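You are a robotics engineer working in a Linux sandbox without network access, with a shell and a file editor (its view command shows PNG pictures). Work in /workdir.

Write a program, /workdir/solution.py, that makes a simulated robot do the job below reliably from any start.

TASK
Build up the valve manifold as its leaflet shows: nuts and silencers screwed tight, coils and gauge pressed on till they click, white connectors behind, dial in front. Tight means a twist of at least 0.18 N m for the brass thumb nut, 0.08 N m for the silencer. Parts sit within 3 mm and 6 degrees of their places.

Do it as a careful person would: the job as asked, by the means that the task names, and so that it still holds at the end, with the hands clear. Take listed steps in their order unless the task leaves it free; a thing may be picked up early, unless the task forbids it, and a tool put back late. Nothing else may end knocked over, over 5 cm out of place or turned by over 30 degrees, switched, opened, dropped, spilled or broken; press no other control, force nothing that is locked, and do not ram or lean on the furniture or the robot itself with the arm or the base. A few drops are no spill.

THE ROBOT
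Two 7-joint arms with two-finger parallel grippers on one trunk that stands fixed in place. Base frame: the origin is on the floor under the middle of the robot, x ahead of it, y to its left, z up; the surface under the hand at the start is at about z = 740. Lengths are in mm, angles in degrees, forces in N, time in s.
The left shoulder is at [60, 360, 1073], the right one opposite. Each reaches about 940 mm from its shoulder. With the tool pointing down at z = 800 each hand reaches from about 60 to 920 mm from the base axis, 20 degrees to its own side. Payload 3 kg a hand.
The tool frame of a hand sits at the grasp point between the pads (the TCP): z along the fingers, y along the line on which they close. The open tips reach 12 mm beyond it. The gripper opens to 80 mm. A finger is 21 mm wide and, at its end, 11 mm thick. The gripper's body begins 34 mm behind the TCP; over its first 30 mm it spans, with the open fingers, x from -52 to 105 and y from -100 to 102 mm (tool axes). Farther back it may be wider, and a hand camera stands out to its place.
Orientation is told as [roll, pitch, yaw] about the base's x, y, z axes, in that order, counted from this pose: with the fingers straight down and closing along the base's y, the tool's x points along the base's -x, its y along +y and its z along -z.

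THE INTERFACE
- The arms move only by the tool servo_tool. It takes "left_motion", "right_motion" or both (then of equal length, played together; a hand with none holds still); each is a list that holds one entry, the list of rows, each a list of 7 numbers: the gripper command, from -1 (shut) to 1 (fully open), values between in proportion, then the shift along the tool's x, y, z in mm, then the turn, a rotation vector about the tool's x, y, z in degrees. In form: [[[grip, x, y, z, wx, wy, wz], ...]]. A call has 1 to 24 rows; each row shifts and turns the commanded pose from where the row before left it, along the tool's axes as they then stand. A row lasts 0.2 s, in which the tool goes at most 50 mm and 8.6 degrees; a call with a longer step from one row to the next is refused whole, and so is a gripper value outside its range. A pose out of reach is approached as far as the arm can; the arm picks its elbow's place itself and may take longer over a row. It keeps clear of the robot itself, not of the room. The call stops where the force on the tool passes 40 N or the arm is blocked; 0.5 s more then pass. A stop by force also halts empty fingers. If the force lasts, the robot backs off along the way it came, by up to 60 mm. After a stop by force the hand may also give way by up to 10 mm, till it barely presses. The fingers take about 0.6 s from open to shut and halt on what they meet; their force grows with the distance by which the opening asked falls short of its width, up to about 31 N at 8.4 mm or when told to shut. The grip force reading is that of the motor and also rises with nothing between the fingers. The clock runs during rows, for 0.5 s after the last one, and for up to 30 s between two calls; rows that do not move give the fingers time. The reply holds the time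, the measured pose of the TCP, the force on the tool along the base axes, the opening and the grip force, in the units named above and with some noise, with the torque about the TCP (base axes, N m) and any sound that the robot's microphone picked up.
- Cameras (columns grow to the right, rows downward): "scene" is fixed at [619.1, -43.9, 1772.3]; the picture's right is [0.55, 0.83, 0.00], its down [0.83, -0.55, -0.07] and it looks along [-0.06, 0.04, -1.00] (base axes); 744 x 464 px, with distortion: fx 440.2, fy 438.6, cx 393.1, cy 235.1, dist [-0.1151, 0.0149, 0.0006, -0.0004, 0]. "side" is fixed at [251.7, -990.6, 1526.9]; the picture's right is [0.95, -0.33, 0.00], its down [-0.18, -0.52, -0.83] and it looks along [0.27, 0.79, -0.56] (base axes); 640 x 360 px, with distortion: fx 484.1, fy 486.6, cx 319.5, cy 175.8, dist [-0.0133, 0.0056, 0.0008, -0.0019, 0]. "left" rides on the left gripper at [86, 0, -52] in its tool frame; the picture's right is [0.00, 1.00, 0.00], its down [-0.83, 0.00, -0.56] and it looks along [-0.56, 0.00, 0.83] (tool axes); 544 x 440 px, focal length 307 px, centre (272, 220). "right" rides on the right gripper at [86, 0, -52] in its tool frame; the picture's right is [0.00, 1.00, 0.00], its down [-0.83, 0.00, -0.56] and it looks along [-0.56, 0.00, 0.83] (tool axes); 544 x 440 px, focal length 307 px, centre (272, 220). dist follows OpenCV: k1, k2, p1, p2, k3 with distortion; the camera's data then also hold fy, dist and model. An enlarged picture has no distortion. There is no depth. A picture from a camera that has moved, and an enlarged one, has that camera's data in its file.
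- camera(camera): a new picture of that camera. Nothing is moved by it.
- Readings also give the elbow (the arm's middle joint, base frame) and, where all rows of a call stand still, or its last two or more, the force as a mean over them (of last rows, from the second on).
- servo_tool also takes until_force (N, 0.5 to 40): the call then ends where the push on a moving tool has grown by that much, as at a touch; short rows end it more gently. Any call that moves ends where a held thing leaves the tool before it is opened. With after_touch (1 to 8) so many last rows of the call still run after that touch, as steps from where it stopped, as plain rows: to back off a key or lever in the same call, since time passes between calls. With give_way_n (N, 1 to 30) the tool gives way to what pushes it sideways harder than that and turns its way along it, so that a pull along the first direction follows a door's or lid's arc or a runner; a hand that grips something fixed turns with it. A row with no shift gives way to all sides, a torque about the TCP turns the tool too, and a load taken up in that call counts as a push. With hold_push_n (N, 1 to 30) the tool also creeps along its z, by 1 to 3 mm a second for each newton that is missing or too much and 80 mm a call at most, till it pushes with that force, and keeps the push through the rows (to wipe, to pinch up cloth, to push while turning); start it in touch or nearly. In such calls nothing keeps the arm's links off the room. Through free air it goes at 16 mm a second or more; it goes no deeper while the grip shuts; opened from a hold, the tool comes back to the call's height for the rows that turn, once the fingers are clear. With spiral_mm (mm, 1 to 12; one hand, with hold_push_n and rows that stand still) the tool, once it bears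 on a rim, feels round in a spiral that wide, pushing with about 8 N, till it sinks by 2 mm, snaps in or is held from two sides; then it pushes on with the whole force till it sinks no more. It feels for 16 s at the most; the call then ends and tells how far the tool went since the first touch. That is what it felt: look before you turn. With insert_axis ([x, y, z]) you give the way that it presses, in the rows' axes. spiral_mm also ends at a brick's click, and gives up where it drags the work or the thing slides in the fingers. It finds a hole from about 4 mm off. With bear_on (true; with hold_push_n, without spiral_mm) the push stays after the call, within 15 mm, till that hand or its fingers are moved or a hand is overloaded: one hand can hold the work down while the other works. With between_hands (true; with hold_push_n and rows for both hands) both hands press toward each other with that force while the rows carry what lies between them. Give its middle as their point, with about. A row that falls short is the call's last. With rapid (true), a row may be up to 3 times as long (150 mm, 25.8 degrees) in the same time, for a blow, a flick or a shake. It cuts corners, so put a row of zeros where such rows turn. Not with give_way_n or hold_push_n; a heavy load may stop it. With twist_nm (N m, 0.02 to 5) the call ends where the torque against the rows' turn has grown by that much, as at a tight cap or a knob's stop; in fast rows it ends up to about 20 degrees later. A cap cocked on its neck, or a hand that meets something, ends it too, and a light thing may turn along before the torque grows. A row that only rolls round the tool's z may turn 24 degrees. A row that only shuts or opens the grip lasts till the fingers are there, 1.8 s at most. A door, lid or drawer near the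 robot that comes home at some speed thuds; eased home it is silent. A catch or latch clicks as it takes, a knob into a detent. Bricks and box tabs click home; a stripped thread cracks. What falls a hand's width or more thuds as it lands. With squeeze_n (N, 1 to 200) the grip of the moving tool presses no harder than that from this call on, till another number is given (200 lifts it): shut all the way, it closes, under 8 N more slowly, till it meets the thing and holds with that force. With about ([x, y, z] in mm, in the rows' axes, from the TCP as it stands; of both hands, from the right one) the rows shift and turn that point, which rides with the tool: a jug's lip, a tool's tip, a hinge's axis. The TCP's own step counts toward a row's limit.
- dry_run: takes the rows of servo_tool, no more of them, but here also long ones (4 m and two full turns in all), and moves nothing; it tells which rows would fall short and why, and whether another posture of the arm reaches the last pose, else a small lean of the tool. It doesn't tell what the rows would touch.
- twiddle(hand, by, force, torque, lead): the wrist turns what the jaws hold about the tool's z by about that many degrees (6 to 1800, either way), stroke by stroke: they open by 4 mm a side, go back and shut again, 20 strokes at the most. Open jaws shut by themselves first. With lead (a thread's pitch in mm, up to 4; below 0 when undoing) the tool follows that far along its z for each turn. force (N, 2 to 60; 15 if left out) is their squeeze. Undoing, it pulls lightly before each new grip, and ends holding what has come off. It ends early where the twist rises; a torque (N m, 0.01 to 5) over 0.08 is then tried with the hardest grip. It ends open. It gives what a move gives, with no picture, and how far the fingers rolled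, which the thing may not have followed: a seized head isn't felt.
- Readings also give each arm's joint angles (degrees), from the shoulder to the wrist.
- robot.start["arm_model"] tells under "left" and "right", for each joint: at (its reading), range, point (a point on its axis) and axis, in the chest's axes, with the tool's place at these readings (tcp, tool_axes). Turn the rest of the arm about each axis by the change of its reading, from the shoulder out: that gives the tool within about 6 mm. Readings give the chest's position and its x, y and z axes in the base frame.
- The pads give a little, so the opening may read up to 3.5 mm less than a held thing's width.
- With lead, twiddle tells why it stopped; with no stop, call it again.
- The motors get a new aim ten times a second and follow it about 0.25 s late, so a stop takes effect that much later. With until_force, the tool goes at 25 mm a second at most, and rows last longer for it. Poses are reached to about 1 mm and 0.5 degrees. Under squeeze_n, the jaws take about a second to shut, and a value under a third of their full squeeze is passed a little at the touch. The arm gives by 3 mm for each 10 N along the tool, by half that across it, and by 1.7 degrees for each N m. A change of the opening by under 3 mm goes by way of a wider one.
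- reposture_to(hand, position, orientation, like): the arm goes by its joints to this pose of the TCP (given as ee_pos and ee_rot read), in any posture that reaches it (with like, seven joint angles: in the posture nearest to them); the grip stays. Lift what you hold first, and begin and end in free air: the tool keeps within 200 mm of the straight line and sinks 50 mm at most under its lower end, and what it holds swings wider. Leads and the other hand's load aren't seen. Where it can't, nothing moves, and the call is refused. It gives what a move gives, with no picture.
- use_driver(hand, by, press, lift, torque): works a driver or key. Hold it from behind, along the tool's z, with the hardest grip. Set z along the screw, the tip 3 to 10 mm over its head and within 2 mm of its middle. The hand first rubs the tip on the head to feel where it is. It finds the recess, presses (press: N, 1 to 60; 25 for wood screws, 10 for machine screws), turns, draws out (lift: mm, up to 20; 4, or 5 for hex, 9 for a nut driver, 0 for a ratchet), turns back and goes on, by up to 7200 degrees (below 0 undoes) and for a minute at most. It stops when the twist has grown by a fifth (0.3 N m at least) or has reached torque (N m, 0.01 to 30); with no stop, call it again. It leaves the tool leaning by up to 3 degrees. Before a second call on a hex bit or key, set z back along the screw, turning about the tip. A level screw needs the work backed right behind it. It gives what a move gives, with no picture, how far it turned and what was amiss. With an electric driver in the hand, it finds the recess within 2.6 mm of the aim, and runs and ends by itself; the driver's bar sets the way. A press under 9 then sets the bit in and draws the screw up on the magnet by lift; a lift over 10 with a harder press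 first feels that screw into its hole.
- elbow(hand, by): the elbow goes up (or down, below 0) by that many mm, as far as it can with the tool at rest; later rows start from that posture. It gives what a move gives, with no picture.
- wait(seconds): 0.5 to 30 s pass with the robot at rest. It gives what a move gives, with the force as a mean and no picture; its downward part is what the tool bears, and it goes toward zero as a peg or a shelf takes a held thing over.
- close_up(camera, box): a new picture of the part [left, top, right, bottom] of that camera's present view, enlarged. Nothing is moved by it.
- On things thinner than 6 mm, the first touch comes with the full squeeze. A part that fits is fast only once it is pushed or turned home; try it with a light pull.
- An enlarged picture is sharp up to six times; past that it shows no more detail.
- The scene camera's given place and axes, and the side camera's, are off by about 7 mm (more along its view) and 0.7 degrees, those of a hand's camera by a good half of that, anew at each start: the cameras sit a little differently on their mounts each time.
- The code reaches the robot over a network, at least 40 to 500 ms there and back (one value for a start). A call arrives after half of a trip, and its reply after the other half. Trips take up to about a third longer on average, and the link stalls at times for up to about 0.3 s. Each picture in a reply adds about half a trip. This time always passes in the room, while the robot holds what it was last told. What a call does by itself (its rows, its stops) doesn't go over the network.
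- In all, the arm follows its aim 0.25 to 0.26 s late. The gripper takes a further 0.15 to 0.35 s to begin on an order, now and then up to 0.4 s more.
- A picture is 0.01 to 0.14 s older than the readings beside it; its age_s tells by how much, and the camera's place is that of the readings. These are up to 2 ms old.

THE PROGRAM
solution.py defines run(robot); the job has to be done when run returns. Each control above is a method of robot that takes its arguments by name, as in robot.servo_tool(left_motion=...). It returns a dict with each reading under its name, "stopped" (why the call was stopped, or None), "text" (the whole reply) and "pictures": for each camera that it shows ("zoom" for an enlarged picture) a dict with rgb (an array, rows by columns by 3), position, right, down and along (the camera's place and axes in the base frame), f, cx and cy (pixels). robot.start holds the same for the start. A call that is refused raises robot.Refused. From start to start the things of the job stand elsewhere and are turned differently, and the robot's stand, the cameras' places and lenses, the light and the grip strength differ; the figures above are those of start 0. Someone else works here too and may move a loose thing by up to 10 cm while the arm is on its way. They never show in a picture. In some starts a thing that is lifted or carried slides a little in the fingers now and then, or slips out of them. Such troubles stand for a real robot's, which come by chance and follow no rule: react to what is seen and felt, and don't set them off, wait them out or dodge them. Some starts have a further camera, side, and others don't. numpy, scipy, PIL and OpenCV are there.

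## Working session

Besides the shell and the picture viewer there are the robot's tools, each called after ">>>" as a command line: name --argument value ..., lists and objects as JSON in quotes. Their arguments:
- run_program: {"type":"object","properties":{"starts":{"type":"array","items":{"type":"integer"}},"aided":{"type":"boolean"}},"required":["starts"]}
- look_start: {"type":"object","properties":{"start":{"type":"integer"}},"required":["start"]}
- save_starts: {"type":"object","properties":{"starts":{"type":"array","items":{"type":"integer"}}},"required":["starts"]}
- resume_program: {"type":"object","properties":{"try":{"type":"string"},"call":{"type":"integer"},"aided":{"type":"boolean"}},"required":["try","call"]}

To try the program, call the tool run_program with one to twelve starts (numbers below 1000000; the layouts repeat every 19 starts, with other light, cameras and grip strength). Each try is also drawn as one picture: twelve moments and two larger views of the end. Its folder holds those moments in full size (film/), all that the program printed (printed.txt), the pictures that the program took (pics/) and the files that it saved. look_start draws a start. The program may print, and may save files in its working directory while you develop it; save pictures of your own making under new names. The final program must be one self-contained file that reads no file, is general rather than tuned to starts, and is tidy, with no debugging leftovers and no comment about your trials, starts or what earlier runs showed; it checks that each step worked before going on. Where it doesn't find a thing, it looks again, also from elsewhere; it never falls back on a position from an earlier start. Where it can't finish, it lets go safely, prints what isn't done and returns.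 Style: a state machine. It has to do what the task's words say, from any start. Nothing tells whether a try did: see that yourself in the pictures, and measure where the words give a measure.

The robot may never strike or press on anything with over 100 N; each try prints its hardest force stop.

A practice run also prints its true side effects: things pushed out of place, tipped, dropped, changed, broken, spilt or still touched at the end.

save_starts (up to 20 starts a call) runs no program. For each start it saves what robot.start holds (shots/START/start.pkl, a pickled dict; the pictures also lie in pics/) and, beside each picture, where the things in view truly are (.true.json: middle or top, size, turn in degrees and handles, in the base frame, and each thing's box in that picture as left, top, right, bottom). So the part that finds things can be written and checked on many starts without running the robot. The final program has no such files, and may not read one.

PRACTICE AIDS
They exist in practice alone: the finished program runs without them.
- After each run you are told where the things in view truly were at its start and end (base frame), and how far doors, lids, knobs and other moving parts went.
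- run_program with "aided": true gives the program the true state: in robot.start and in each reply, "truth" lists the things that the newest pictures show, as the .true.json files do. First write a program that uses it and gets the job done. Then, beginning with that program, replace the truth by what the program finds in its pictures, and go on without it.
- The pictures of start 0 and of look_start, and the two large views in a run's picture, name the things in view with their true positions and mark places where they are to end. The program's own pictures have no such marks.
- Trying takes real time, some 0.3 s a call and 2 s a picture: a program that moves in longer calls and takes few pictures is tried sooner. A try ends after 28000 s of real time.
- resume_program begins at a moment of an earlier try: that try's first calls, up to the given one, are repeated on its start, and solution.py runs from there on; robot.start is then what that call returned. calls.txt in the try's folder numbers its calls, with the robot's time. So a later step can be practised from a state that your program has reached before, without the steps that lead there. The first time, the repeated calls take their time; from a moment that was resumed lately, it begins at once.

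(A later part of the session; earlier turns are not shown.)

```bash
cd /workdir; ls; wc -l src/*.py; ls runs 2>/dev/null | tail -20; cat dev/build.sh; cat dev/hook.py; cat dev/drops.py; cat dev/lg.sh
```

```text
__pycache__
dev
pics
runs
shots
solution.py
src
start0
truth.py
   109 src/10_base.py
   216 src/20_shapes.py
    83 src/30_view.py
    35 src/32_colour.py
    88 src/35_calib.py
   229 src/40_fit.py
   189 src/45_scene.py
   210 src/50_find.py
   239 src/60_hand.py
   509 src/65_plan.py
   479 src/70_job.py
  2386 total
034_start81
034_start83
034_start84
034_start85
034_start88
034_start89
034_start93
034_start94
035_start100
035_start101
035_start105
035_start106
035_start108
035_start109
035_start110
035_start111
035_start95
035_start96
035_start97
035_start98
#!/bin/sh
cd /workdir; cat src/*.py dev/hook.py "$@" > solution.py; python -m py_compile solution.py


# ---- development hook
import pickle, time, traceback
np.set_printoptions(precision=2, suppress=True, linewidth=200)
LOG=[]; VIEWS=[]; SNAPS=[]; CLOCK=[0.0]; JOB=[None]; TRUTH=[None]
def note(*a):
    LOG.append(f'{CLOCK[0]:6.1f} '+' '.join(str(x) for x in a))
    with open('log.txt','a') as f: f.write(LOG[-1]+'\n')
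def pp(p): return f'{p[:3,3]} r{rotation_vector(p).round(1)}'
def rel(p): return pp(inverse(JOB[0].scene.manifold)@p)
_read=Hand.read
def read(s,r):
    _read(s,r); CLOCK[0]=r['t']; s.force=np.array(r[s.side+'_ft_force']); s.squeeze=r[s.side+'_gripper_force']
    x=[l for l in r['text'].split('\n') if l.strip() and not l.startswith(('stops so far','stopped in row','left_','right_','chest','t:','left joints','right joints'))]
    if x and r['t']>0: note('      text',x)
    if r.get('stopped'): note('      stop',s.side,r['stopped'][:70],s.force)
Hand.read=read
_look=Hand.look
def look(s,*a):
    v=_look(s,*a); v.n=len(VIEWS)
    VIEWS.append(dict(side=s.side,tool=v.tool,opening=v.opening,focal=v.focal,size=v.size,centre=v.centre,jpg=cv2.imencode('.jpg',v.rgb[:,:,::-1],[1,96,cv2.IMWRITE_JPEG_SAMPLING_FACTOR,cv2.IMWRITE_JPEG_SAMPLING_FACTOR_444])[1],t=CLOCK[0],truth=TRUTH[0],drift=v.tool[:3,3]-s.pose[:3,3]))
    return v
Hand.look=look
def wrap(cls,name,after):
    f=getattr(cls,name)
    def g(s,*a,**k):
        r=f(s,*a,**k); after(s,r,*a,**k); return r
    setattr(cls,name,g)
def after_feel(s,r,goal,force,step):
    if r or force in(3,CLICK_FORCE) or force>25 or step==1.5: note('    feel',force,r,'miss',s.pose[:3,3]-goal[:3,3],'F',s.force,'w',s.opening)
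wrap(Hand,'feel',after_feel)
wrap(Hand,'set_grip',lambda s,r,o,**k: note('    grip',round(o,1),k,'->',s.opening,s.squeeze,s.force) if o==0 else 0)
wrap(Hand,'rub',lambda s,r,o,p: note('    rub',np.round(o[0][:2],1),rel(s.pose if JOB[0].held is None else s.pose@JOB[0].held),s.force))
wrap(Hand,'mean_torque',lambda s,r: note('    torque',round(r,3)))
wrap(Hand,'roll',lambda s,r,a,**k: note('    roll',round(a,1),r,'yaw',round(s.lean_and_roll(s.pose)[1],1),'T',s.torque,s.force) if a>0 else 0)
def snap(tag,views,**k):
    sc=JOB[0].scene; SNAPS.append(dict(tag=tag,t=CLOCK[0],views=[v.n for v in views],parts=[(p.kind,p.pose.copy()) for p in sc.parts],rack=sc.rack,leaflet=sc.leaflet,done=[q.passes_done for q in sc.seats],**k))
_review=review
def review(scene,views,subject=None):
    before={p:p.pose for p in scene.parts}; snap('review',views,subject=None if subject is None else scene.parts.index(subject)); t=time.process_time()
    result=_review(scene,views,subject)
    for p,q in before.items():
        if p is subject or p not in scene.parts or distance(p.pose,q)>1.5 or twist(p.pose,q)>5:
            note('   ','SUBJ' if p is subject else 'also',p.kind,'GONE' if p not in scene.parts else '',rel(p.pose),'d',apply(p.pose,p.shape.centre)-apply(q,p.shape.centre),round(twist(p.pose,q),1),'a',round(Fit(p.shape,p.pose,views,scene.things(p)).agreement,2),'v',[v.n for v in views])
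    snap('reviewed',views,subject=None if subject is None else (subject.kind,subject.pose))
    return result
_stock=take_stock
def take_stock(scene,views,whole):
    before=list(scene.parts); t=time.process_time(); _stock(scene,views,whole); snap('stock',views)
    for p in scene.parts:
        if p not in before: note('    found',p.kind,p.centre.round(1),'tilt',round(angle_between(p.pose[:3,2],UP)),'yaw',round(heading(p.pose[:3,0])))
    note('    stock',len(scene.parts),'rack',scene.rack is not None and rel(scene.rack),'leaflet',rel(scene.leaflet),'cpu',round(time.process_time()-t),'v',[v.n for v in views])
_held=fit_held
def fit_held(shape,pose,view,contact):
    r=_held(shape,pose,view,contact); snap('held',[view],kind=JOB[0].part.kind,before=pose,after=r.pose,contact=contact)
    note('    held d',apply(r.pose,shape.centre)-apply(pose,shape.centre),'r',rotation_vector(r.pose@inverse(pose)).round(1),'a',round(r.agreement,2),'v',view.n); return r
_adjust=adjust
def adjust(s,f):
    r=_adjust(s,f); note('    adjust',len(s),pp(r[0]),round(r[1],3)); return r
_match=match_manifold
def match_manifold(v,f,reach,y):
    r=_match(v,f,reach,y)
    if reach[0]>50: note('    match',round(float(r[0]),2))
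    return r
class Spy:
    def __init__(s,r): s.r=r; s.start=r.start; s.Refused=r.Refused
    def __getattr__(s,a):
        def f(**k):
            r=getattr(s.r,a)(**k)
            if 'truth' in r: TRUTH[0]=r['truth']
            if a=='dry_run' and 'short' in r['text']: note('      dry',r['text'][:300])
            return r
        return f
def save():
    j=JOB[0]; pickle.dump(dict(frame=j.scene.manifold,mounts={h.side:h.lens.mount for h in j.hands},gains={h.side:h.lens.gain for h in j.hands},shoulders={h.side:h.shoulder for h in j.hands},views=VIEWS,snaps=SNAPS),open('data.pkl','wb'))
def jrun(self):
    state=self.locate; JOB[0]=self; t0=time.time()
    while state:
        try:
            name=state.__name__; t=time.process_time()
            if name not in('stroke',): note(name)
            state=state()
            if name in('choose','approach') and isinstance(self.plan,Slide): p=self.plan; note('   SLIDE',p.part.kind,p.hand.side,rel(p.pick),'way',p.way,'cpu',round(time.process_time()-t,1))
            elif name in('choose','approach') and self.plan:
                p=self.plan; note('  ',self.scene.seats.index(self.seat),p.part.kind,p.hand.side,'cost',round(p.cost,1),'w',p.grasp.width,p.grasp.opening,'G',pp(p.grasp.pose),'lean',round(lean_of(p.pick)),round(lean_of(p.target@p.grasp.pose)),'' if p.seat is self.seat else 'ASIDE '+rel(p.seat.pose),'out',p.way_out if p.way_out.any() else '','cpu',round(time.process_time()-t,1))
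            if name=='insert': note('    at',pp(inverse(self.plan.target)@self.hand.pose@self.held),self.hand.sounds)
            if name=='start_screwing' and self.stroke_ends: note('    span',self.hand.side,np.round(self.stroke_ends))
            if name=='choose': note('    joints',[np.round(h.joints).astype(int).tolist() for h in self.hands]); save(); STOP(self)
        except (Trouble,self.robot.Refused) as trouble:
            note('TROUBLE',name,trouble); print(f'{CLOCK[0]:.0f} {name}: {trouble}')
            if self.tried is not None: self.hand.shunned.append((self.tried, 50 if isinstance(trouble, OutOfReach) else 10))
            state,self.tried=None if state==self.finish else self.recover,None
    note('END real',round(time.time()-t0))
Job.run=jrun
def STOP(job): pass
def run(robot):
    try: Job(Spy(robot)).run()
    except Exception: note('CRASH',traceback.format_exc()); print(traceback.format_exc()[-600:])
    finally: save()


_seats=leaflet_seats
def leaflet_seats(m):
    s=_seats(m)
    for k in (4,5,6,7,11,12,13): s[k].pose=shift(z=-2)@s[k].pose
    return s
_open=Scene.open_seats; SKIP=set(); DROPPED={4}; RNG=np.random.default_rng(); HIDE=[]
Scene.open_seats=lambda s:[q for q in _open(s) if s.seats.index(q) in (4,9,11,14,15) and s.seats.index(q) not in SKIP]
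_loose=Scene.loose
Scene.loose=lambda s,kind=None:[p for p in _loose(s,kind) if kind is None or not any(k==kind and np.linalg.norm(c-p.centre)<8 for k,c in HIDE)]
def start_screwing(s): SKIP.add(s.scene.seats.index(s.seat)); return s.choose
Job.start_screwing=start_screwing
Job.inspect=lambda s: s.finish
_carry=Job.carry
def carry(s):
    k=s.scene.seats.index(s.seat); h=s.plan.hand
    if k in DROPPED or s.plan.seat is not s.seat: return _carry(s)
    DROPPED.add(k); h.load=apply(s.held,s.plan.part.shape.corners); HIDE.extend((p.kind,p.centre) for p in _loose(s.scene,s.seat.kind))
    h.feel(shift(*s.plan.way_out+UP)@h.aim,10,3); h.feel(shift(z=30)@h.aim,10,6)
    for _ in range(20):
        goal=placed(turn(*apply(turn(z=RNG.uniform(0,360)),(33 if k<14 else 10,0,0)))@h.aim,h.aim[:3,3]+(0,0,5))
        if hand_cost(s.scene,h,goal,s.scene.cloud(goal[:3,3]),20,50)<30: h.move(goal); break
    note('INJECT',s.plan.part.kind,rel(h.pose@s.held)); load,h.load=h.load,NO_LOAD; h.set_grip(h.opening+22); h.play([h.row()]*3); h.load=load; h.opening=0; s.tried=None
    raise Trouble('injected drop')
Job.carry=carry
def STOP(job):
    if job.seat and job.setbacks[job.seat]>9: note('GIVEUP',job.seat.kind); SKIP.add(job.scene.seats.index(job.seat))
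#!/bin/sh
# lg.sh run from to
grep -v '^ *$' /workdir/runs/$1/log.txt | grep -v '  text \|  stop ' | awk -v a=${2:-0} -v b=${3:-99999} '$1>=a && $1<=b' | grep -v '^ *[0-9.]* \(choose\|approach\|grasp\|carry\|line_up\|insert\|release\|check\|recover\|let_go\)$' | tr -s ' ' | cut -c1-${W:-190}
```

```bash
cd /workdir; sed -n 1,520p src/70_job.py
```

```text
# ---------------------------------------------------------------- the job

MOST_SETBACKS = 24
CLICK_FORCE, FULL_SQUEEZE = 24.0, 200
# Yaw, pitch, distance and sideways offset of the pictures of the ports, for the left hand.
PORT_LOOKS = [(0, 25, 190, 85), (0, 10, 190, -85), (0, 20, 150, 0), (15, -15, 140, 0), (-90, 10, 160, 0), (-150, 0, 160, 0)]
# Place over the manifold and pitch of the pictures of the whole bench, for the left hand.
BENCH_LOOKS = [(0, 80, 10), (100, 80, 0), (110, 240, 0), (0, 240, 10)]
# The width across a screwed part, the height over its seat at which the TCP turns it, and the squeeze to tighten it.
TurningHold = collections.namedtuple("TurningHold", "width height squeeze")
TURNING_HOLDS = {"nut": TurningHold(25.4, 20.5, FULL_SQUEEZE), "silencer": TurningHold(21.8, 37.0, 26)}
# In N m: by how much a twist must pass the tight one to count, and how much of such excess ends the tightening.
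TWIST_MARGIN, ENOUGH_EXCESS = 0.04, 0.25
MOST_IDLE_TWIST = 0.06
THREAD_PITCH, NEAR_GAP, LEVEL_SLACK = 1.0, 1.0, 100.0


class Job:
    """A state machine: each state is a method that does one step, checks it and returns the next state."""

    def __init__(self, robot):
        self.robot = robot
        self.hands = [Hand(robot, side) for side in ("right", "left")]
        self.hand = self.hands[0]
        self.scene, self.is_calibrated = Scene(shift(630, 0, TABLE_Z + MANIFOLD_HEIGHT)), False
        self.seat = self.part = self.plan = self.tried = self.held = self.focus = self.stroke_ends = None
        self.surveys = self.attempts = self.turning_left = 0
        self.setbacks, self.dead_ends = collections.Counter(), collections.Counter()

    def run(self):
        state = self.locate
        while state:
            try:
                state = state()
            except (Trouble, self.robot.Refused, ValueError) as trouble:
                print(f"{state.__name__}: {trouble}")
                if self.tried is not None:
                    self.hand.shunned.append((self.tried, 50 if isinstance(trouble, OutOfReach) else 10))
                state, self.tried = None if state == self.finish else self.recover, None

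    # ------------------------------------------------------------ moves that several states share

    def go(self, hand, goal, grip=None):
        """Takes a hand over the parts to a raised pose, with the other one out of its way."""
        for arm in sorted(self.hands, key=lambda arm: arm is hand):
            if arm.is_wound_up() and not len(arm.load) or arm is not hand and distance(arm.aim, arm.park) > 10:
                self.travel(arm, arm.park, grip)
                if arm.is_wound_up():
                    arm.reposture()
        self.travel(hand, goal, grip)

    def travel(self, hand, goal, grip):
        self.hand = hand
        self.back_off()
        hand.grip = hand.grip if grip is None else grip
        hand.move(*route(self.scene, hand, goal), step=25 if len(hand.load) else 40)

    def back_off(self):
        """Takes the hand up from among the parts: an empty one first along its fingers."""
        hand = self.hand
        if distance(hand.raised(hand.aim), hand.aim) > 6:
            hand.feel(shift(z=25) @ hand.aim if len(hand.load) else hand.aim @ shift(z=-BACK), 12, 5)
            hand.move(hand.raised(hand.aim), step=20)

    def come_down(self, hand, pose, opening):
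        """Brings the fingers along their z to just before a pose among the parts."""
        back, near = pose @ shift(z=-BACK), pose @ shift(z=-7)
        self.tried, self.focus = pose, pose[:3, 3]
        self.go(hand, hand.raised(back), opening)
        if not hand.can_follow([back, pose]):
            raise OutOfReach(f"the {hand.side} hand can't take that pose")
        hand.move(back, step=15)
        hand.settle(back)
        if hand.feel(near, 4, 5):
            raise Trouble("the fingers met something on their way down")
        hand.settle(near)

    def observe(self, hand, pose, comes_first):
        """Corrects the scene from two pictures of the part: from the given pose and from another side."""
        part = self.part
        self.focus = part.centre
        aside = viewpoint(self.scene, hand, apply(part.pose, part.shape.skin[::7]), self.scene.things(part), [pose], 200)
        views = []
        for place in (pose, aside) if comes_first else (aside, pose):
            self.go(hand, place, WIDE_OPEN)
            views.append(hand.look(part.centre, 2 * part.shape.radius + 60))
        review(self.scene, views, part)
        if part not in self.scene.parts:
            raise Trouble(f"the {part.kind} is not where it was expected")

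    def make_sure_of_reach(self, *way):
        """Tries, without moving, whether a hand that has to lean can go this way and then set its part down."""
        plan, hand = self.plan, self.plan.hand
        if lean_of(plan.put) > EASY_LEAN and not hand.can_follow([*way, plan.put]):
            self.tried = plan.put
            raise OutOfReach(f"the {hand.side} hand could not set the {plan.part.kind} down")

    def tip_over(self):
        """Lets go of a flat part that stands on its edge, so that it falls on its face."""
        self.hand.set_grip(self.hand.opening + 14)
        self.hand.feel(self.hand.aim @ shift(y=14), 4, 3)

    def count_setback(self, weight=1):
        """Tells whether there have been too many of them over the present seat."""
        self.setbacks[self.seat] += weight
        return self.setbacks[self.seat] > MOST_SETBACKS

    # ------------------------------------------------------------ finding things

    def locate(self):
        for aside, hand in itertools.product((0, 220), self.hands):
            middle = vec(630, aside * hand.outward, TABLE_Z + MANIFOLD_HEIGHT)
            self.go(hand, hand.facing(middle, 330, tool_down(0, 12)))
            score, manifold = match_manifold(hand.look(), shift(*middle), (130, 200), np.arange(-20, 20.1, 1.5))
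            if score > 7:
                self.scene = Scene(placed(manifold, (*manifold[:2, 3], middle[2])))
                return self.calibrate
        raise Trouble("the manifold is not in sight")

    def calibrate(self):
        """Measures the manifold, and on its ports how the hands' cameras are mounted."""
        manifold, sightings = self.scene.manifold, []
        for hand in self.hands:
            middle, known = manifold[:3, 3], len(sightings)
            for yaw, pitch, away, aside in PORT_LOOKS:
                pose = hand.raised(hand.facing(middle + (0, aside * hand.outward, 0), away, tool_down(yaw * hand.outward, pitch)))
                if hand.reaches(pose):
                    self.go(hand, pose)
                    view = hand.look(middle, 150)
                    ports = port_pixels(view, match_manifold(view, manifold, (20, 20), np.arange(-3, 3.1))[1])
                    sightings += [(view, ports)] * (len(ports) >= 6)
            if len(sightings) < known + 3:
                raise Trouble("the manifold's ports don't show")
            manifold, misfit = adjust(sightings, manifold)
            if misfit > 0.4:
                raise Trouble("the pictures of the manifold disagree")
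        self.scene, self.is_calibrated = Scene(manifold), True
        return self.survey

    def survey(self):
        """Looks over the whole bench; each later time from other places."""
        scene, views = self.scene, []
        for hand in sorted(self.hands, key=lambda hand: hand is not self.hand):
            for x, y, pitch in BENCH_LOOKS:
                change = RANDOM.uniform(-1, 1, 3) * (40, 50, 45) * (self.surveys > 0)
                place = apply(scene.manifold, (x + change[0], y * hand.outward + change[1], 218))
                pose = placed(tool_down(change[2], pitch), place)
                while not is_clear(scene, hand, pose, 20) and pose[0, 3] > 400:
                    pose = shift(-10) @ pose
                self.go(hand, pose, WIDE_OPEN)
                views.append(hand.look())
            hand.lens.gain = colour_gain(views[-len(BENCH_LOOKS)], scene.manifold)
        leaflet = find_leaflet(scene.manifold, views)
        scene.leaflet = scene.leaflet if leaflet is None else leaflet
        take_stock(scene, views, True)
        self.surveys += 1
        if self.surveys > 1 or scene.rack is None:
            return self.choose
        self.focus = apply(scene.rack, (-20, -50, 0))
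        return self.search

    def search(self):
        """Looks from three sides at a crowded place, or one where something went amiss."""
        focus, self.focus = vec(*self.focus[:2], TABLE_Z + 10), None
        hand = min(self.hands, key=lambda hand: np.linalg.norm(hand.shoulder - focus) - 80 * (hand is self.hand))
        around = focus + plane_grid(*[np.arange(-90, 91, 30)] * 2).reshape(-1, 3)
        views = []
        for _ in range(3):
            self.go(hand, viewpoint(self.scene, hand, around, (), [view.tool for view in views], 240), WIDE_OPEN)
            views.append(hand.look())
        take_stock(self.scene, views, False)
        return self.choose

    # ------------------------------------------------------------ moving a part

    def choose(self):
        """Picks the leaflet's first open step, and the way to go about it."""
        scene, self.plan, self.tried = self.scene, None, None
        self.seat = scene.next_seat()
        if self.seat is None:
            return self.inspect
        if self.count_setback():
            return self.finish
        self.part = scene.occupant(self.seat)
        if self.part:
            return self.start_screwing if self.seat.torque else self.press
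        if self.seat.kind == "coil":
            armatures = [apply(part.pose, (ARMATURE_X, 0, 24)) for part in scene.parts if part.kind.endswith("valve")]
            self.seat.pose[:2, 3] = min(armatures, key=lambda point: np.linalg.norm(point - self.seat.pose[:3, 3]))[:2]
        parts = scene.loose(self.seat.kind)
        if not parts:
            return self.finish if self.count_setback(2) else self.survey
        scene.leeway = min(1.5 * (self.dead_ends[self.seat] // 2), 4.5)
        self.plan = next_plan(scene, self.hands, self.seat)
        if self.plan is None:
            self.dead_ends[self.seat] += 1
            self.focus = parts[self.setbacks[self.seat] % len(parts)].centre
            return self.search if self.dead_ends[self.seat] % 2 else self.survey
        return self.approach

    def approach(self):
        """Measures the part from close by, and fits the grasp to that."""
        hand, self.part, known = self.plan.hand, self.plan.part, len(self.scene.parts)
        self.tried, upward = self.plan.pick, self.part.pose[2, :3].copy()
        self.observe(hand, hand.raised(self.tried @ shift(z=-BACK)), False)
        self.tried = None
        if len(self.scene.parts) < known and self.setbacks[self.seat] < 2:
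            return self.search
        if max(upward @ (self.part.pose @ twin)[2, :3] for twin in twins(self.part.kind)) < 0.9 and not self.part.shape.is_flat:
            return self.choose
        if isinstance(self.plan, Slide):
            self.plan = best_slide(self.scene, [hand], self.part, ways=[self.plan.way])
            return self.slide if self.plan else self.choose
        seats = spare_seats(self.scene, self.part) if self.plan.grasp.slack else [self.plan.seat]
        self.plan = best_plan(self.scene, [hand], self.part, seats, self.plan.cost + 4, self.plan.grasp.slack > 0)
        return self.grasp if self.plan else self.choose

    def slide(self):
        """Draws a part along the table with the shut fingertips."""
        plan, hand = self.plan, self.plan.hand
        may_drag_rack = self.scene.bears_on_rack(plan.part)
        self.come_down(hand, plan.pick, 0)
        if not hand.feel(shift(z=-6) @ plan.pick, 4, 1.5):
            raise Trouble(f"the fingertips missed the {plan.part.kind}")
        hand.play(hand.rows([shift(z=-1.6) @ hand.aim]))
        end = shift(*plan.way * fingertip_travel(plan.part)) @ hand.aim
        for _ in range(1 if may_drag_rack else 3):
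            if not hand.feel(end, 10, 3):
                break
        self.focus = plan.part.centre + plan.way / 2
        plan.part.pose = shift(*(hand.pose - plan.pick)[:2, 3] / fingertip_travel(plan.part)) @ plan.part.pose
        return self.survey if may_drag_rack else self.search

    def grasp(self):
        plan, hand = self.plan, self.plan.hand
        self.come_down(hand, plan.pick, plan.grasp.opening)
        self.make_sure_of_reach(hand.raised(hand.aim), hand.raised(plan.put))
        hand.feel(plan.pick @ shift(z=0.8), 3, 1.5)
        if apply(inverse(plan.pick), hand.pose[:3, 3])[2] < -2.5:
            raise Trouble(f"the fingers did not get round the {plan.part.kind}")
        for squeeze in (5, FULL_SQUEEZE):
            hand.set_grip(0, squeeze_n=squeeze)
        if not hand.holds(plan.grasp.width, plan.grasp.slack):
            raise Trouble(f"the fingers missed the {plan.part.kind}")
        miss = inverse(hand.pose) @ plan.pick
        self.held = shift(miss[0, 3], 0, miss[2, 3]) @ turn(y=rotation_vector(miss)[1]) @ inverse(plan.grasp.pose)
        self.scene.parts.remove(plan.part)
        return self.carry

    def carry(self):
        plan, hand = self.plan, self.plan.hand
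        hand.load, self.attempts = apply(self.held, plan.part.shape.corners), 0
        for step in (plan.way_out + UP, 12 * UP):
            if hand.feel(shift(*step) @ hand.aim, 10, 3):
                self.held = None
                raise Trouble(f"the {plan.part.kind} did not come along")
        self.go(hand, hand.raised(plan.target @ inverse(self.held)))
        self.make_sure_of_reach()
        if plan.seat.is_on_table and plan.part.kind == "coil":
            self.scene.laid_coils = [plan.target]
        return self.let_go if plan.seat.is_on_table else self.line_up

    def line_up(self):
        """Brings the part over its seat, and sees there how it sits in the fingers."""
        plan, hand, shape = self.plan, self.plan.hand, self.plan.part.shape
        self.attempts += 1
        above = shift(z=plan.seat.entry + 8) @ plan.target @ inverse(self.held)
        if hand.feel(above, 4, 5):
            hand.feel(shift(z=12) @ hand.aim, 8, 4)
        if not hand.holds(plan.grasp.width):
            raise Trouble(f"the {plan.part.kind} slipped")
        view = hand.look(apply(hand.pose @ self.held, shape.centre), 2 * shape.radius + 30)
        seen = fit_held(shape, view.tool @ self.held, view, plan.grasp.contact)
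        if seen.agreement < 0.6 * shape.least_agreement or self.attempts > 3:
            raise Trouble(f"the {plan.part.kind} can't be lined up")
        self.held = inverse(view.tool) @ seen.pose
        goal = shift(z=plan.seat.drop + 2.5) @ plan.target @ inverse(self.held)
        cloud = self.scene.cloud(plan.target[:3, 3])
        if twist(goal, above) > 5 and hand_cost(self.scene, hand, goal, cloud, plan.grasp.width, plan.grasp.width) == math.inf:
            raise Trouble(f"the {plan.part.kind} has turned too far in the fingers")
        return self.insert

    def insert(self):
        """Lowers the part by feel; where it rests on a rim, rubs it round in growing circles."""
        plan, hand, seat = self.plan, self.plan.hand, self.plan.seat
        goal = plan.target @ inverse(self.held)
        entry = shift(z=seat.entry) @ goal
        hand.sounds, seat.passes_done = "", 0
        hand.feel(entry, 4, 4)
        hand.settle(entry)
        if not hand.stopped and distance(hand.pose, entry) > 4:
            self.tried = plan.put
            raise OutOfReach(f"the {hand.side} hand did not get down to the {seat.kind}'s seat")
        for radius in (0, 1.0, 1.6, 2.3, 3.0):
            if radius:
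                hand.rub([apply(turn(z=angle), (radius, 0, 0)) for angle in range(0, 361, 30)] + [(0, 0)] * 2, 3)
            hand.feel(shift(z=-1.5) @ goal, 4, 1.5)
            if seat.height(hand.pose @ self.held) < seat.caught:
                break
        else:
            return self.line_up
        if "press" in seat.passes:
            if not self.has_clicked():
                hand.feel(shift(z=-18) @ hand.aim, CLICK_FORCE, 1)
            seat.passes_done = int(self.has_clicked())
            if seat.kind == "coil" and not seat.passes_done and seat.height(hand.pose @ self.held) < 2.2:
                return self.pull
        return self.release

    def pull(self):
        """Tries a coil that went all the way down in silence; one that comes off again is the wrong way up."""
        if not self.hand.feel(shift(z=8) @ self.hand.aim, 6, 1.5):
            self.scene.laid_coils = [self.plan.start @ COIL_FLIP]
            raise Trouble("the coil is upside down")
        self.seat.passes_done = 1
        return self.release

    def release(self):
        plan, hand = self.plan, self.plan.hand
        plan.part.pose = plan.target
        if plan.seat.torque:
            plan.part.pose = shift(z=plan.seat.drop) @ plan.target
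        hand.play(hand.rows([shift(z=0.6) @ hand.aim]))
        hand.set_grip(plan.grasp.width + RELEASE)
        hand.load, self.held = NO_LOAD, None
        self.scene.parts.append(plan.part)
        return self.check

    def check(self):
        """Sees where the part has come to rest."""
        self.back_off()
        self.observe(self.hand, self.hand.aim, True)
        if self.seat.passes_done and self.seat.height(self.part.pose) > 2.2:
            self.seat.passes_done -= 1
        return self.choose

    # ------------------------------------------------------------ fastening

    def has_clicked(self):
        return bool(re.search("snap|click", self.hand.sounds))

    def press(self):
        """Presses a part home with the shut fingertips; one that takes the hardest push in silence was home before."""
        top = apply(self.part.pose, self.part.shape.corners)[:, 2].max()
        position = vec(*self.part.pose[:2, 3], top + TIP)
        hand, first, last = free_yaws(self.scene, self.hands, self.part, shift(z=-3)[:3, 3] + position, 0, 0)
        pose = placed(tool_down(np.clip(0, last, first)), position)
        self.come_down(hand, pose, 0)
        hand.sounds = ""
        is_pressed = hand.feel(shift(z=-30) @ pose, 35, 1)
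        self.seat.passes_done = int(self.has_clicked() or is_pressed)
        return self.check

    def start_screwing(self):
        width, height, _ = TURNING_HOLDS[self.seat.kind]
        position = apply(self.seat.pose, (0, 0, height))
        hand, *yaws = free_yaws(self.scene, self.hands, self.part, position, width, width + 6)
        last_height = NEAR_GAP if self.seat.passes_left[0] == "near" else -1.5
        self.turning_left = 360 * (self.seat.height(self.part.pose) - last_height) / THREAD_PITCH
        self.stroke_ends, hand.sounds = yaws, ""
        pose = placed(tool_down(yaws[0]), position)
        self.come_down(hand, pose, width + 6)
        if hand.feel(pose, 4, 2):
            raise Trouble(f"the fingers did not get round the {self.seat.kind}")
        return self.stroke

    def unwind(self):
        """Opens the fingers and rolls them back to the start of a stroke; returns the stroke's angle."""
        hand, hold = self.hand, TURNING_HOLDS[self.seat.kind]
        first, last = self.stroke_ends
        hand.set_grip(hold.width + 6)
        hand.roll(hand.lean_and_roll(hand.pose)[1] - first)
        hand.settle(placed(tool_down(first), apply(self.seat.pose, (0, 0, hold.height))))
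        return first - last

    def take_hold(self, squeeze):
        self.hand.set_grip(0, squeeze_n=squeeze)
        if not self.hand.holds(TURNING_HOLDS[self.seat.kind].width):
            raise Trouble(f"the fingers missed the {self.seat.kind}")

    def stroke(self):
        """Runs the part down its thread with a light grip, till it meets what it clamps."""
        if self.turning_left > 0:
            sweep = min(self.unwind(), self.turning_left)
            self.take_hold(12)
            if not self.hand.roll(sweep, twist_nm=0.08):
                self.turning_left -= sweep
                return self.stroke
        return {"near": self.end_pass, "level": self.slacken, "tighten": self.tighten}[self.seat.passes_left[0]]

    def slacken(self):
        """Turns a nut back a little, so that the other one can pull the bar level."""
        angle = min(self.unwind(), LEVEL_SLACK)
        self.hand.roll(angle)
        self.take_hold(FULL_SQUEEZE)
        self.hand.roll(-angle)
        return self.end_pass

    def tighten(self):
        """Turns on in small steps with a firm grip, till the twists felt are well over what counts as tight."""
        hand, seat = self.hand, self.seat
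        sweep, idle = self.unwind(), hand.mean_torque()
        if abs(idle) > MOST_IDLE_TWIST:
            raise Trouble(f"the open fingers touch something beside the {seat.kind}")
        self.take_hold(TURNING_HOLDS[seat.kind].squeeze)
        step = fine = 16 * seat.torque
        while sweep > step:
            hand.roll(step)
            if "crack" in hand.sounds:
                self.setbacks[seat] = MOST_SETBACKS
                raise Trouble(f"the thread of the {seat.kind} cracked")
            torque = hand.torque - idle
            seat.excess += max(torque - seat.torque - TWIST_MARGIN, 0)
            if seat.excess > ENOUGH_EXCESS:
                return self.end_pass
            sweep, self.turning_left = sweep - step, self.turning_left - step
            step = fine if torque > 0.6 * seat.torque else 3 * fine
        if self.turning_left < -400:
            raise Trouble(f"the {seat.kind} does not come tight")
        return self.stroke

    def end_pass(self):
        self.hand.set_grip(self.hand.opening + 6)
        self.part.pose = self.seat.pose.copy()
        self.seat.passes_done, self.seat.excess = self.seat.passes_done + 1, 0
        return self.check

    # ------------------------------------------------------------ setbacks and the end

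    def recover(self):
        """Decides what to do after a step that failed."""
        is_loaded, self.held = self.held is not None and self.hand.opening > 1, None
        if self.count_setback() and self.setbacks[self.seat] > MOST_SETBACKS + 3:
            return self.finish
        return self.put_back if is_loaded else self.let_go

    def put_back(self):
        self.go(self.hand, self.hand.raised(shift(z=30) @ self.plan.pick))
        return self.let_go

    def let_go(self):
        """Lowers what the hand may hold till it rests, opens the fingers and withdraws."""
        hand = self.hand
        if len(hand.load):
            self.focus = hand.pose[:3, 3]
            if hand.opening > 1:
                hand.feel(shift(z=TABLE_Z - hand.outline(hand.aim)[:, 2].min() - 3) @ hand.aim, 3, 3)
        if len(hand.load) and self.part.shape.is_flat and 1 < hand.opening < 10:
            self.tip_over()
        elif hand.grip == 0:
            hand.set_grip(hand.opening + 5)
        hand.load, self.held = NO_LOAD, None
        self.back_off()
        if not self.is_calibrated:
            return self.locate
        return self.survey if self.focus is None else self.search

    def inspect(self):
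        """Looks the finished work over once more."""
        for y in (100, 0, -130):
            points = apply(self.scene.manifold, plane_grid([-20, 20], [y - 50, y, y + 50], 30).reshape(-1, 3))
            views = []
            for _ in range(2):
                self.go(self.hand, viewpoint(self.scene, self.hand, points, (), [view.tool for view in views], 200))
                views.append(self.hand.look())
            review(self.scene, views)
        return self.choose if self.scene.open_seats() else self.finish

    def finish(self):
        for seat in self.scene.open_seats():
            place = apply(inverse(self.scene.manifold), seat.pose[:3, 3]).round()
            print(f"not done: the {seat.kind} at {place} on the manifold")
        if not self.scene.open_seats():
            print("the manifold is built up")
        self.go(self.hand, self.hand.park, WIDE_OPEN)


def run(robot):
    Job(robot).run()
```

```bash
cd /workdir; cat src/10_base.py src/60_hand.py
```

```text
"""Builds up the valve manifold as its leaflet shows.

Lengths are in mm, angles in degrees, forces in N. A pose is a 4 x 4 matrix in the
base frame unless its name says otherwise.
"""
import collections
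import copy
import dataclasses
import functools
import itertools
import math
import re

import cv2
import numpy as np
from scipy.optimize import least_squares
from scipy.spatial.transform import Rotation


class Trouble(Exception):
    """A step did not go as planned."""


class OutOfReach(Trouble):
    """An arm can't take its hand where it should go."""


# ---------------------------------------------------------------- poses

def vec(*values):
    return np.array(values, float)


def unit(v):
    return v / np.maximum(np.linalg.norm(v, axis=-1, keepdims=True), 1e-9)


def shift(x=0.0, y=0.0, z=0.0):
    pose = np.eye(4)
    pose[:3, 3] = x, y, z
    return pose


def turn(x=0.0, y=0.0, z=0.0):
    """The pose of a rotation vector."""
    pose = np.eye(4)
    pose[:3, :3] = cv2.Rodrigues(np.radians(vec(x, y, z)))[0]
    return pose


def inverse(pose):
    result = np.eye(4)
    result[:3, :3] = pose[:3, :3].T
    result[:3, 3] = -pose[:3, 3] @ pose[:3, :3]
    return result


def apply(pose, points):
    return np.asarray(points, float) @ pose[:3, :3].T + pose[:3, 3]


def rotation_vector(pose):
    return np.degrees(Rotation.from_matrix(pose[:3, :3]).as_rotvec())


def placed(pose, position):
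    """The same orientation at another position."""
    result = pose.copy()
    result[:3, 3] = position
    return result


def blend(start, end, share):
    """The pose that share of the way from one pose to another."""
    change = inverse(start) @ end
    return start @ shift(*share * change[:3, 3]) @ turn(*share * rotation_vector(change))


def swing(start, end):
    """The shortest rotation vector that takes one direction into another."""
    axis = np.cross(start, end)
    return unit(axis) * math.degrees(math.atan2(np.linalg.norm(axis), np.dot(start, end)))


def angle_between(a, b):
    return math.degrees(math.acos(np.clip(unit(a) @ unit(b), -1, 1)))


def heading(direction):
    return math.degrees(math.atan2(direction[1], direction[0]))


def distance(a, b):
    return float(np.linalg.norm(a[:3, 3] - b[:3, 3]))


def twist(a, b):
    return float(np.linalg.norm(rotation_vector(inverse(a) @ b)))


UP = vec(0, 0, 1)
DOWN = turn(y=180)


def tool_down(yaw=0.0, pitch=0.0):
    """A hand pointing down; a positive pitch makes its camera look down more steeply."""
    return turn(z=yaw) @ turn(y=pitch) @ DOWN


# ---------------------------------------------------------------- hands

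SAFE_Z = 845.0
TIP, PAD_HALF, WIDE_OPEN = 12.0, 10.5, 80.0
# A finger is thin from its tip to the knuckle, and thick behind that.
THIN, THICK, KNUCKLE = 11.8, 22.4, -4.0
BODY_BOXES = np.array([[(-30, 30), (-102, 102), (-110, -33)], [(-52, -28), (-16, 16), (-82, -44)],
                       [(70, 108), (-16, 16), (-85, -47)], [(30, 75), (-8, 8), (-112, -66)],
                       [(-72, 72), (-72, 72), (-150, -112)], [(-50, 50), (-50, 50), (-300, -105)]], float)
BODY_BALLS, BALL_RADIUS = np.array([(0, -55, -72.0), (0, 55, -79.5)]), 50.0
BODY_POINTS = np.concatenate([box(*sides).skin(25) for sides in BODY_BOXES])
NO_LOAD = np.zeros((0, 3))
# The share of a hand's miss that is taken for drift of its aim; the rest is the joints' coarseness.
DRIFT_GAIN = 0.3


def finger_points(opening):
    half = opening / 2
    return np.array([(x, sign * y, z) for x in (-PAD_HALF, PAD_HALF) for sign in (-1, 1)
                     for y, z in ((half, TIP), (half + THIN, TIP), (half + THICK, KNUCKLE))])


class Hand:
    """One arm with its gripper and camera."""

    def __init__(self, robot, side):
        self.robot, self.side = robot, side
        self.outward = 1 if side == "left" else -1
        self.shoulder = np.array(robot.start["chest position"]) + robot.start["arm_model"][side]["point"][0]
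        self.balls = BODY_BALLS * (1, self.outward, 1)
        self.park = placed(tool_down(), (450, 400 * self.outward, 1000))
        self.lens, self.sounds, self.load = Lens(), "", NO_LOAD
        self.shunned = []   # poses that have failed, each with how far around it others are likely to fail too
        self.read(robot.start)
        self.aim, self.grip, self.first_joints = self.pose.copy(), WIDE_OPEN, self.joints

    def read(self, reply):
        self.pose = shift(*reply[self.side + "_ee_pos"])
        angles = Rotation.from_euler("xyz", reply[self.side + "_ee_rot"], degrees=True)
        self.pose[:3, :3] = angles.as_matrix() @ DOWN[:3, :3]
        self.opening = reply[self.side + "_gripper_width"]
        self.joints = [float(angle) for angle in reply[self.side + "_joint angles"]]
        self.torque = reply[self.side + "_wrist_torque"][2]
        self.stopped = reply.get("stopped")
        self.sounds += "".join(re.findall(r"^heard:.*", reply["text"], re.MULTILINE))

    def lean_and_roll(self, pose):
        """An orientation as a lean from straight down and a yaw, and the middle of the wrist's range of yaws."""
        lean = swing(-UP, pose[:3, 2])
        yaw = heading(-(turn(*-lean) @ pose)[:3, 0])
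        middle = heading(pose[:3, 3] - self.shoulder) - 45 * self.outward
        return lean, (yaw - middle + 180) % 360 - 180 + middle, middle

    def across(self, pose):
        """How far the hand or its wrist lies over on the other arm's side."""
        return (-self.outward * apply(pose, [(0, 0, 0), (0, 0, -150)])[:, 1]).max()

    def reaches(self, pose):
        _, yaw, middle = self.lean_and_roll(pose)
        wrist = apply(inverse(pose @ shift(z=-210)), self.shoulder)
        stretch = math.hypot(math.hypot(wrist[0], wrist[1]) - 88, wrist[2])
        return stretch < 708 and abs(yaw - middle) < 152 and self.across(pose) < 300

    def outline(self, pose):
        """Points on the hand, its open fingers and what it carries."""
        return apply(pose, np.concatenate([BODY_POINTS, finger_points(WIDE_OPEN), self.load]))

    def raised(self, pose):
        """The pose, lifted if need be till the hand and its load clear all the parts."""
        return shift(z=max(SAFE_Z - self.outline(pose)[:, 2].min(), 0)) @ pose

    def facing(self, point, away, orientation):
        """The pose in which the camera has the point in its middle, that far away."""
        camera = placed(orientation, 0) @ self.lens.mount
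        return placed(orientation, point - away * camera[:3, 2] - camera[:3, 3])

    def path(self, poses, step, angle=7.5, ease=False):
        """Poses in short steps from the present aim through the given ones; with ease, the last grow shorter."""
        for start, end in zip([self.aim, *poses], poses):
            (lean0, yaw0, _), (lean1, yaw1, _) = self.lean_and_roll(start), self.lean_and_roll(end)
            turning = np.linalg.norm(lean1 - lean0) + abs(yaw1 - yaw0)
            count = math.ceil(max(distance(start, end) / step, turning / angle, 0.5))
            shares = np.arange(1, count + 1.0)
            if ease and end is poses[-1]:
                shares = np.r_[shares[:-1], count - vec(0.45, 0.15, 0.03, 0)]
            for share in shares / count:
                yield placed(turn(*(lean0 + share * (lean1 - lean0))) @ tool_down(yaw0 + share * (yaw1 - yaw0)),
                             start[:3, 3] + share * (end - start)[:3, 3])

    def row(self, *change):
        return [float(value) for value in (2 * self.grip / WIDE_OPEN - 1, *(change or [0] * 6))]

    def rows(self, path):
        poses = [self.aim, *path]
        changes = [inverse(start) @ end for start, end in zip(poses, poses[1:])]
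        return [self.row(*change[:3, 3], *rotation_vector(change)) for change in changes]

    def play(self, rows, **options):
        """Runs rows of any number; tells whether they were stopped."""
        for first in range(0, len(rows), 24):
            batch = rows[first:first + 24]
            reply = self.robot.servo_tool(**{self.side + "_motion": [batch]}, **options)
            self.read(reply)
            for row in batch:
                self.aim = self.aim @ shift(*row[1:4]) @ turn(*row[4:])
            if self.stopped or "out of reach" in reply["text"]:
                self.aim = self.pose.copy()
            if self.stopped:
                break
        if len(self.load) and "left the tool" in (self.stopped or ""):
            raise Trouble("the part slipped out of the fingers")
        return bool(self.stopped)

    def can_follow(self, poses):
        rows = self.rows(self.path(poses, 250, 70))
        return "short" not in self.robot.dry_run(**{self.side + "_motion": [rows]})["text"]

    def move(self, *poses, step=40.0):
        """Goes through these poses in free air and comes to rest at the last."""
        goal = poses[-1]
        if not self.play(self.rows(self.path(poses, step, ease=True)) + [self.row()] * 2) and distance(self.pose, goal) < 40:
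            self.aim = blend(self.aim, self.pose, DRIFT_GAIN)
            self.settle(goal, 1.8)
        if self.stopped or distance(self.pose, goal) > 5 or twist(self.pose, goal) > 3:
            raise OutOfReach(f"the {self.side} hand did not get to {goal[:3, 3].round()}")

    def is_wound_up(self):
        """Whether the arm's free joints have crept toward their ends."""
        return max(abs(self.joints[0]), abs(self.joints[2])) > (35 if distance(self.aim, self.park) < 10 else 100)

    def reposture(self):
        """Takes the parked arm back to the posture that it began with."""
        self.read(self.robot.reposture_to(hand=self.side, position=self.park[:3, 3].tolist(),
                                          orientation=[0, 0, 0], like=self.first_joints))
        self.aim = self.pose.copy()

    def settle(self, goal, tolerance=1.1):
        """Takes out what is left between the hand and a pose close by."""
        for _ in range(3):
            if self.stopped or max(distance(self.pose, goal), 2 * twist(self.pose, goal)) < tolerance:
                break
            self.aim = blend(self.aim, self.pose, 0.5)
            self.feel(goal, 8, 4)

    def feel(self, goal, force, step):
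        """Creeps toward a pose; tells whether the hand met something on the way."""
        start, line = self.aim, (goal - self.aim)[:3, 3]
        if not self.play(self.rows(self.path([goal], step)) + [self.row()], until_force=force):
            self.aim = blend(self.aim, self.pose, DRIFT_GAIN)
        elif "row's line" in self.stopped:
            self.aim = blend(start, goal, np.clip((self.pose - start)[:3, 3] @ line / (line @ line + 1e-6), 0, 1))
        return bool(self.stopped)

    def rub(self, offsets, push):
        """Goes through level offsets from the present aim while pushing straight down."""
        path = [shift(*offset[:2]) @ self.aim for offset in offsets]
        downward = [float(value) for value in -self.aim[2, :3]]
        if not self.play(self.rows(path), hold_push_n=push, insert_axis=downward):
            self.aim[2, 3] = self.pose[2, 3]

    def roll(self, angle, **options):
        """Turns about the tool's z, clockwise from behind; tells whether that was stopped."""
        count = math.ceil(abs(angle) / 20 + 1e-6)
        return self.play([self.row(0, 0, 0, 0, 0, angle / count)] * count, **options)

    def mean_torque(self):
        readings = []
        for _ in range(4):
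            self.play([self.row()] * 2)
            readings.append(self.torque)
        return np.mean(readings)

    def set_grip(self, opening, **options):
        self.grip = min(opening, WIDE_OPEN)
        self.play([self.row()] * 3, **options)

    def holds(self, width, slack=0.0):
        """With slack the part was taken askew: it may be held wider, or have flipped flat between the pads."""
        return max(0 if slack else width - 3.5, 0.8) < self.opening < width + 1.5 + slack

    def look(self, point=None, span=None):
        """A picture; with a point, enlarged so that it shows span mm around it."""
        if point is None:
            picture = self.robot.camera(camera=self.side)["pictures"][self.side]
        else:
            local = apply(inverse(self.pose @ self.lens.mount), point)
            size = PICTURE_SIZE * np.clip(span * FOCAL / local[2] / PICTURE_SIZE[1], 1 / 6, 0.98)
            corner = np.clip((PICTURE_SIZE - size) / 2 + FOCAL * local[:2] / local[2], 0, PICTURE_SIZE - size)
            edges = [int(value) for value in (*corner, *(corner + size))]
            picture = self.robot.close_up(camera=self.side, box=edges)["pictures"]["zoom"]
        axes = np.stack([picture[name] for name in ("right", "down", "along")], axis=1)
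        tool = np.eye(4)
        tool[:3, :3] = Rotation.from_matrix(axes @ CAMERA_IN_TOOL[:3, :3].T).as_matrix()
        tool[:3, 3] = picture["position"] - apply(tool, CAMERA_IN_TOOL[:3, 3])
        return View(self.lens, tool, self.opening, picture)


# ---------------------------------------------------------------- routes and viewpoints

def leaflet_room(scene, hand, pose, points):
    return min(scene.leaflet_gap(points), scene.leaflet_gap(apply(pose, hand.balls)) - BALL_RADIUS)


def is_clear(scene, hand, pose, margin):
    """Whether the hand reaches a pose, above the parts and off the leaflet."""
    points = hand.outline(pose)
    return hand.reaches(pose) and points[:, 2].min() > SAFE_Z - 8 and leaflet_room(scene, hand, pose, points) > margin


def route(scene, hand, goal):
    """Waypoints from one raised pose to another."""
    ends = [leaflet_room(scene, hand, pose, hand.outline(pose)) for pose in (hand.aim, goal)]
    margin = min(20, min(ends) - 1)
    for back, rise in ((0, 0), (0, 30), (45, 0), (45, 40), (100, 50), (170, 80)):
        detour = shift(-back, 0, rise)
        way = [detour @ hand.aim, detour @ goal, goal] if back or rise else [goal]
        if all(is_clear(scene, hand, pose, margin) for pose in list(hand.path(way, 30, 12))[1:-1]):
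            return way
    raise OutOfReach(f"no way for the {hand.side} hand to {goal[:3, 3].round()}")


def viewpoint(scene, hand, points, others, taken, away):
    """A pose from which the hand's camera sees most of the points, and otherwise than from the poses taken."""
    centre, options = points.mean(axis=0), []
    sights = [(pose @ hand.lens.mount)[:3, 3] - centre for pose in taken]
    near_yaw = hand.lean_and_roll(taken[0] if taken else hand.aim)[1]
    for yaw, pitch in itertools.product(range(-150, 151, 30), (-22, 0, 22)):
        pose = hand.raised(hand.facing(centre, away, tool_down(yaw, pitch)))
        if is_clear(scene, hand, pose, 20):
            view = View(hand.lens, pose, WIDE_OPEN)
            apart = min((angle_between(view.camera[:3, 3] - centre, sight) for sight in sights), default=90)
            turning = abs(hand.lean_and_roll(pose)[1] - near_yaw)
            options.append((2.5 * ramp(apart, 38, 10) - 3 * in_sight(view, points, others).mean()
                            + 3 * ramp(hand.across(pose), 170, 240) + turning / 250 + abs(pitch) / 100 + RANDOM.uniform(0, 0.15), pose))
    if not options:
        raise OutOfReach(f"the {hand.side} hand can't look at {centre.round()}")
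    return min(options, key=lambda option: option[0])[1]
```

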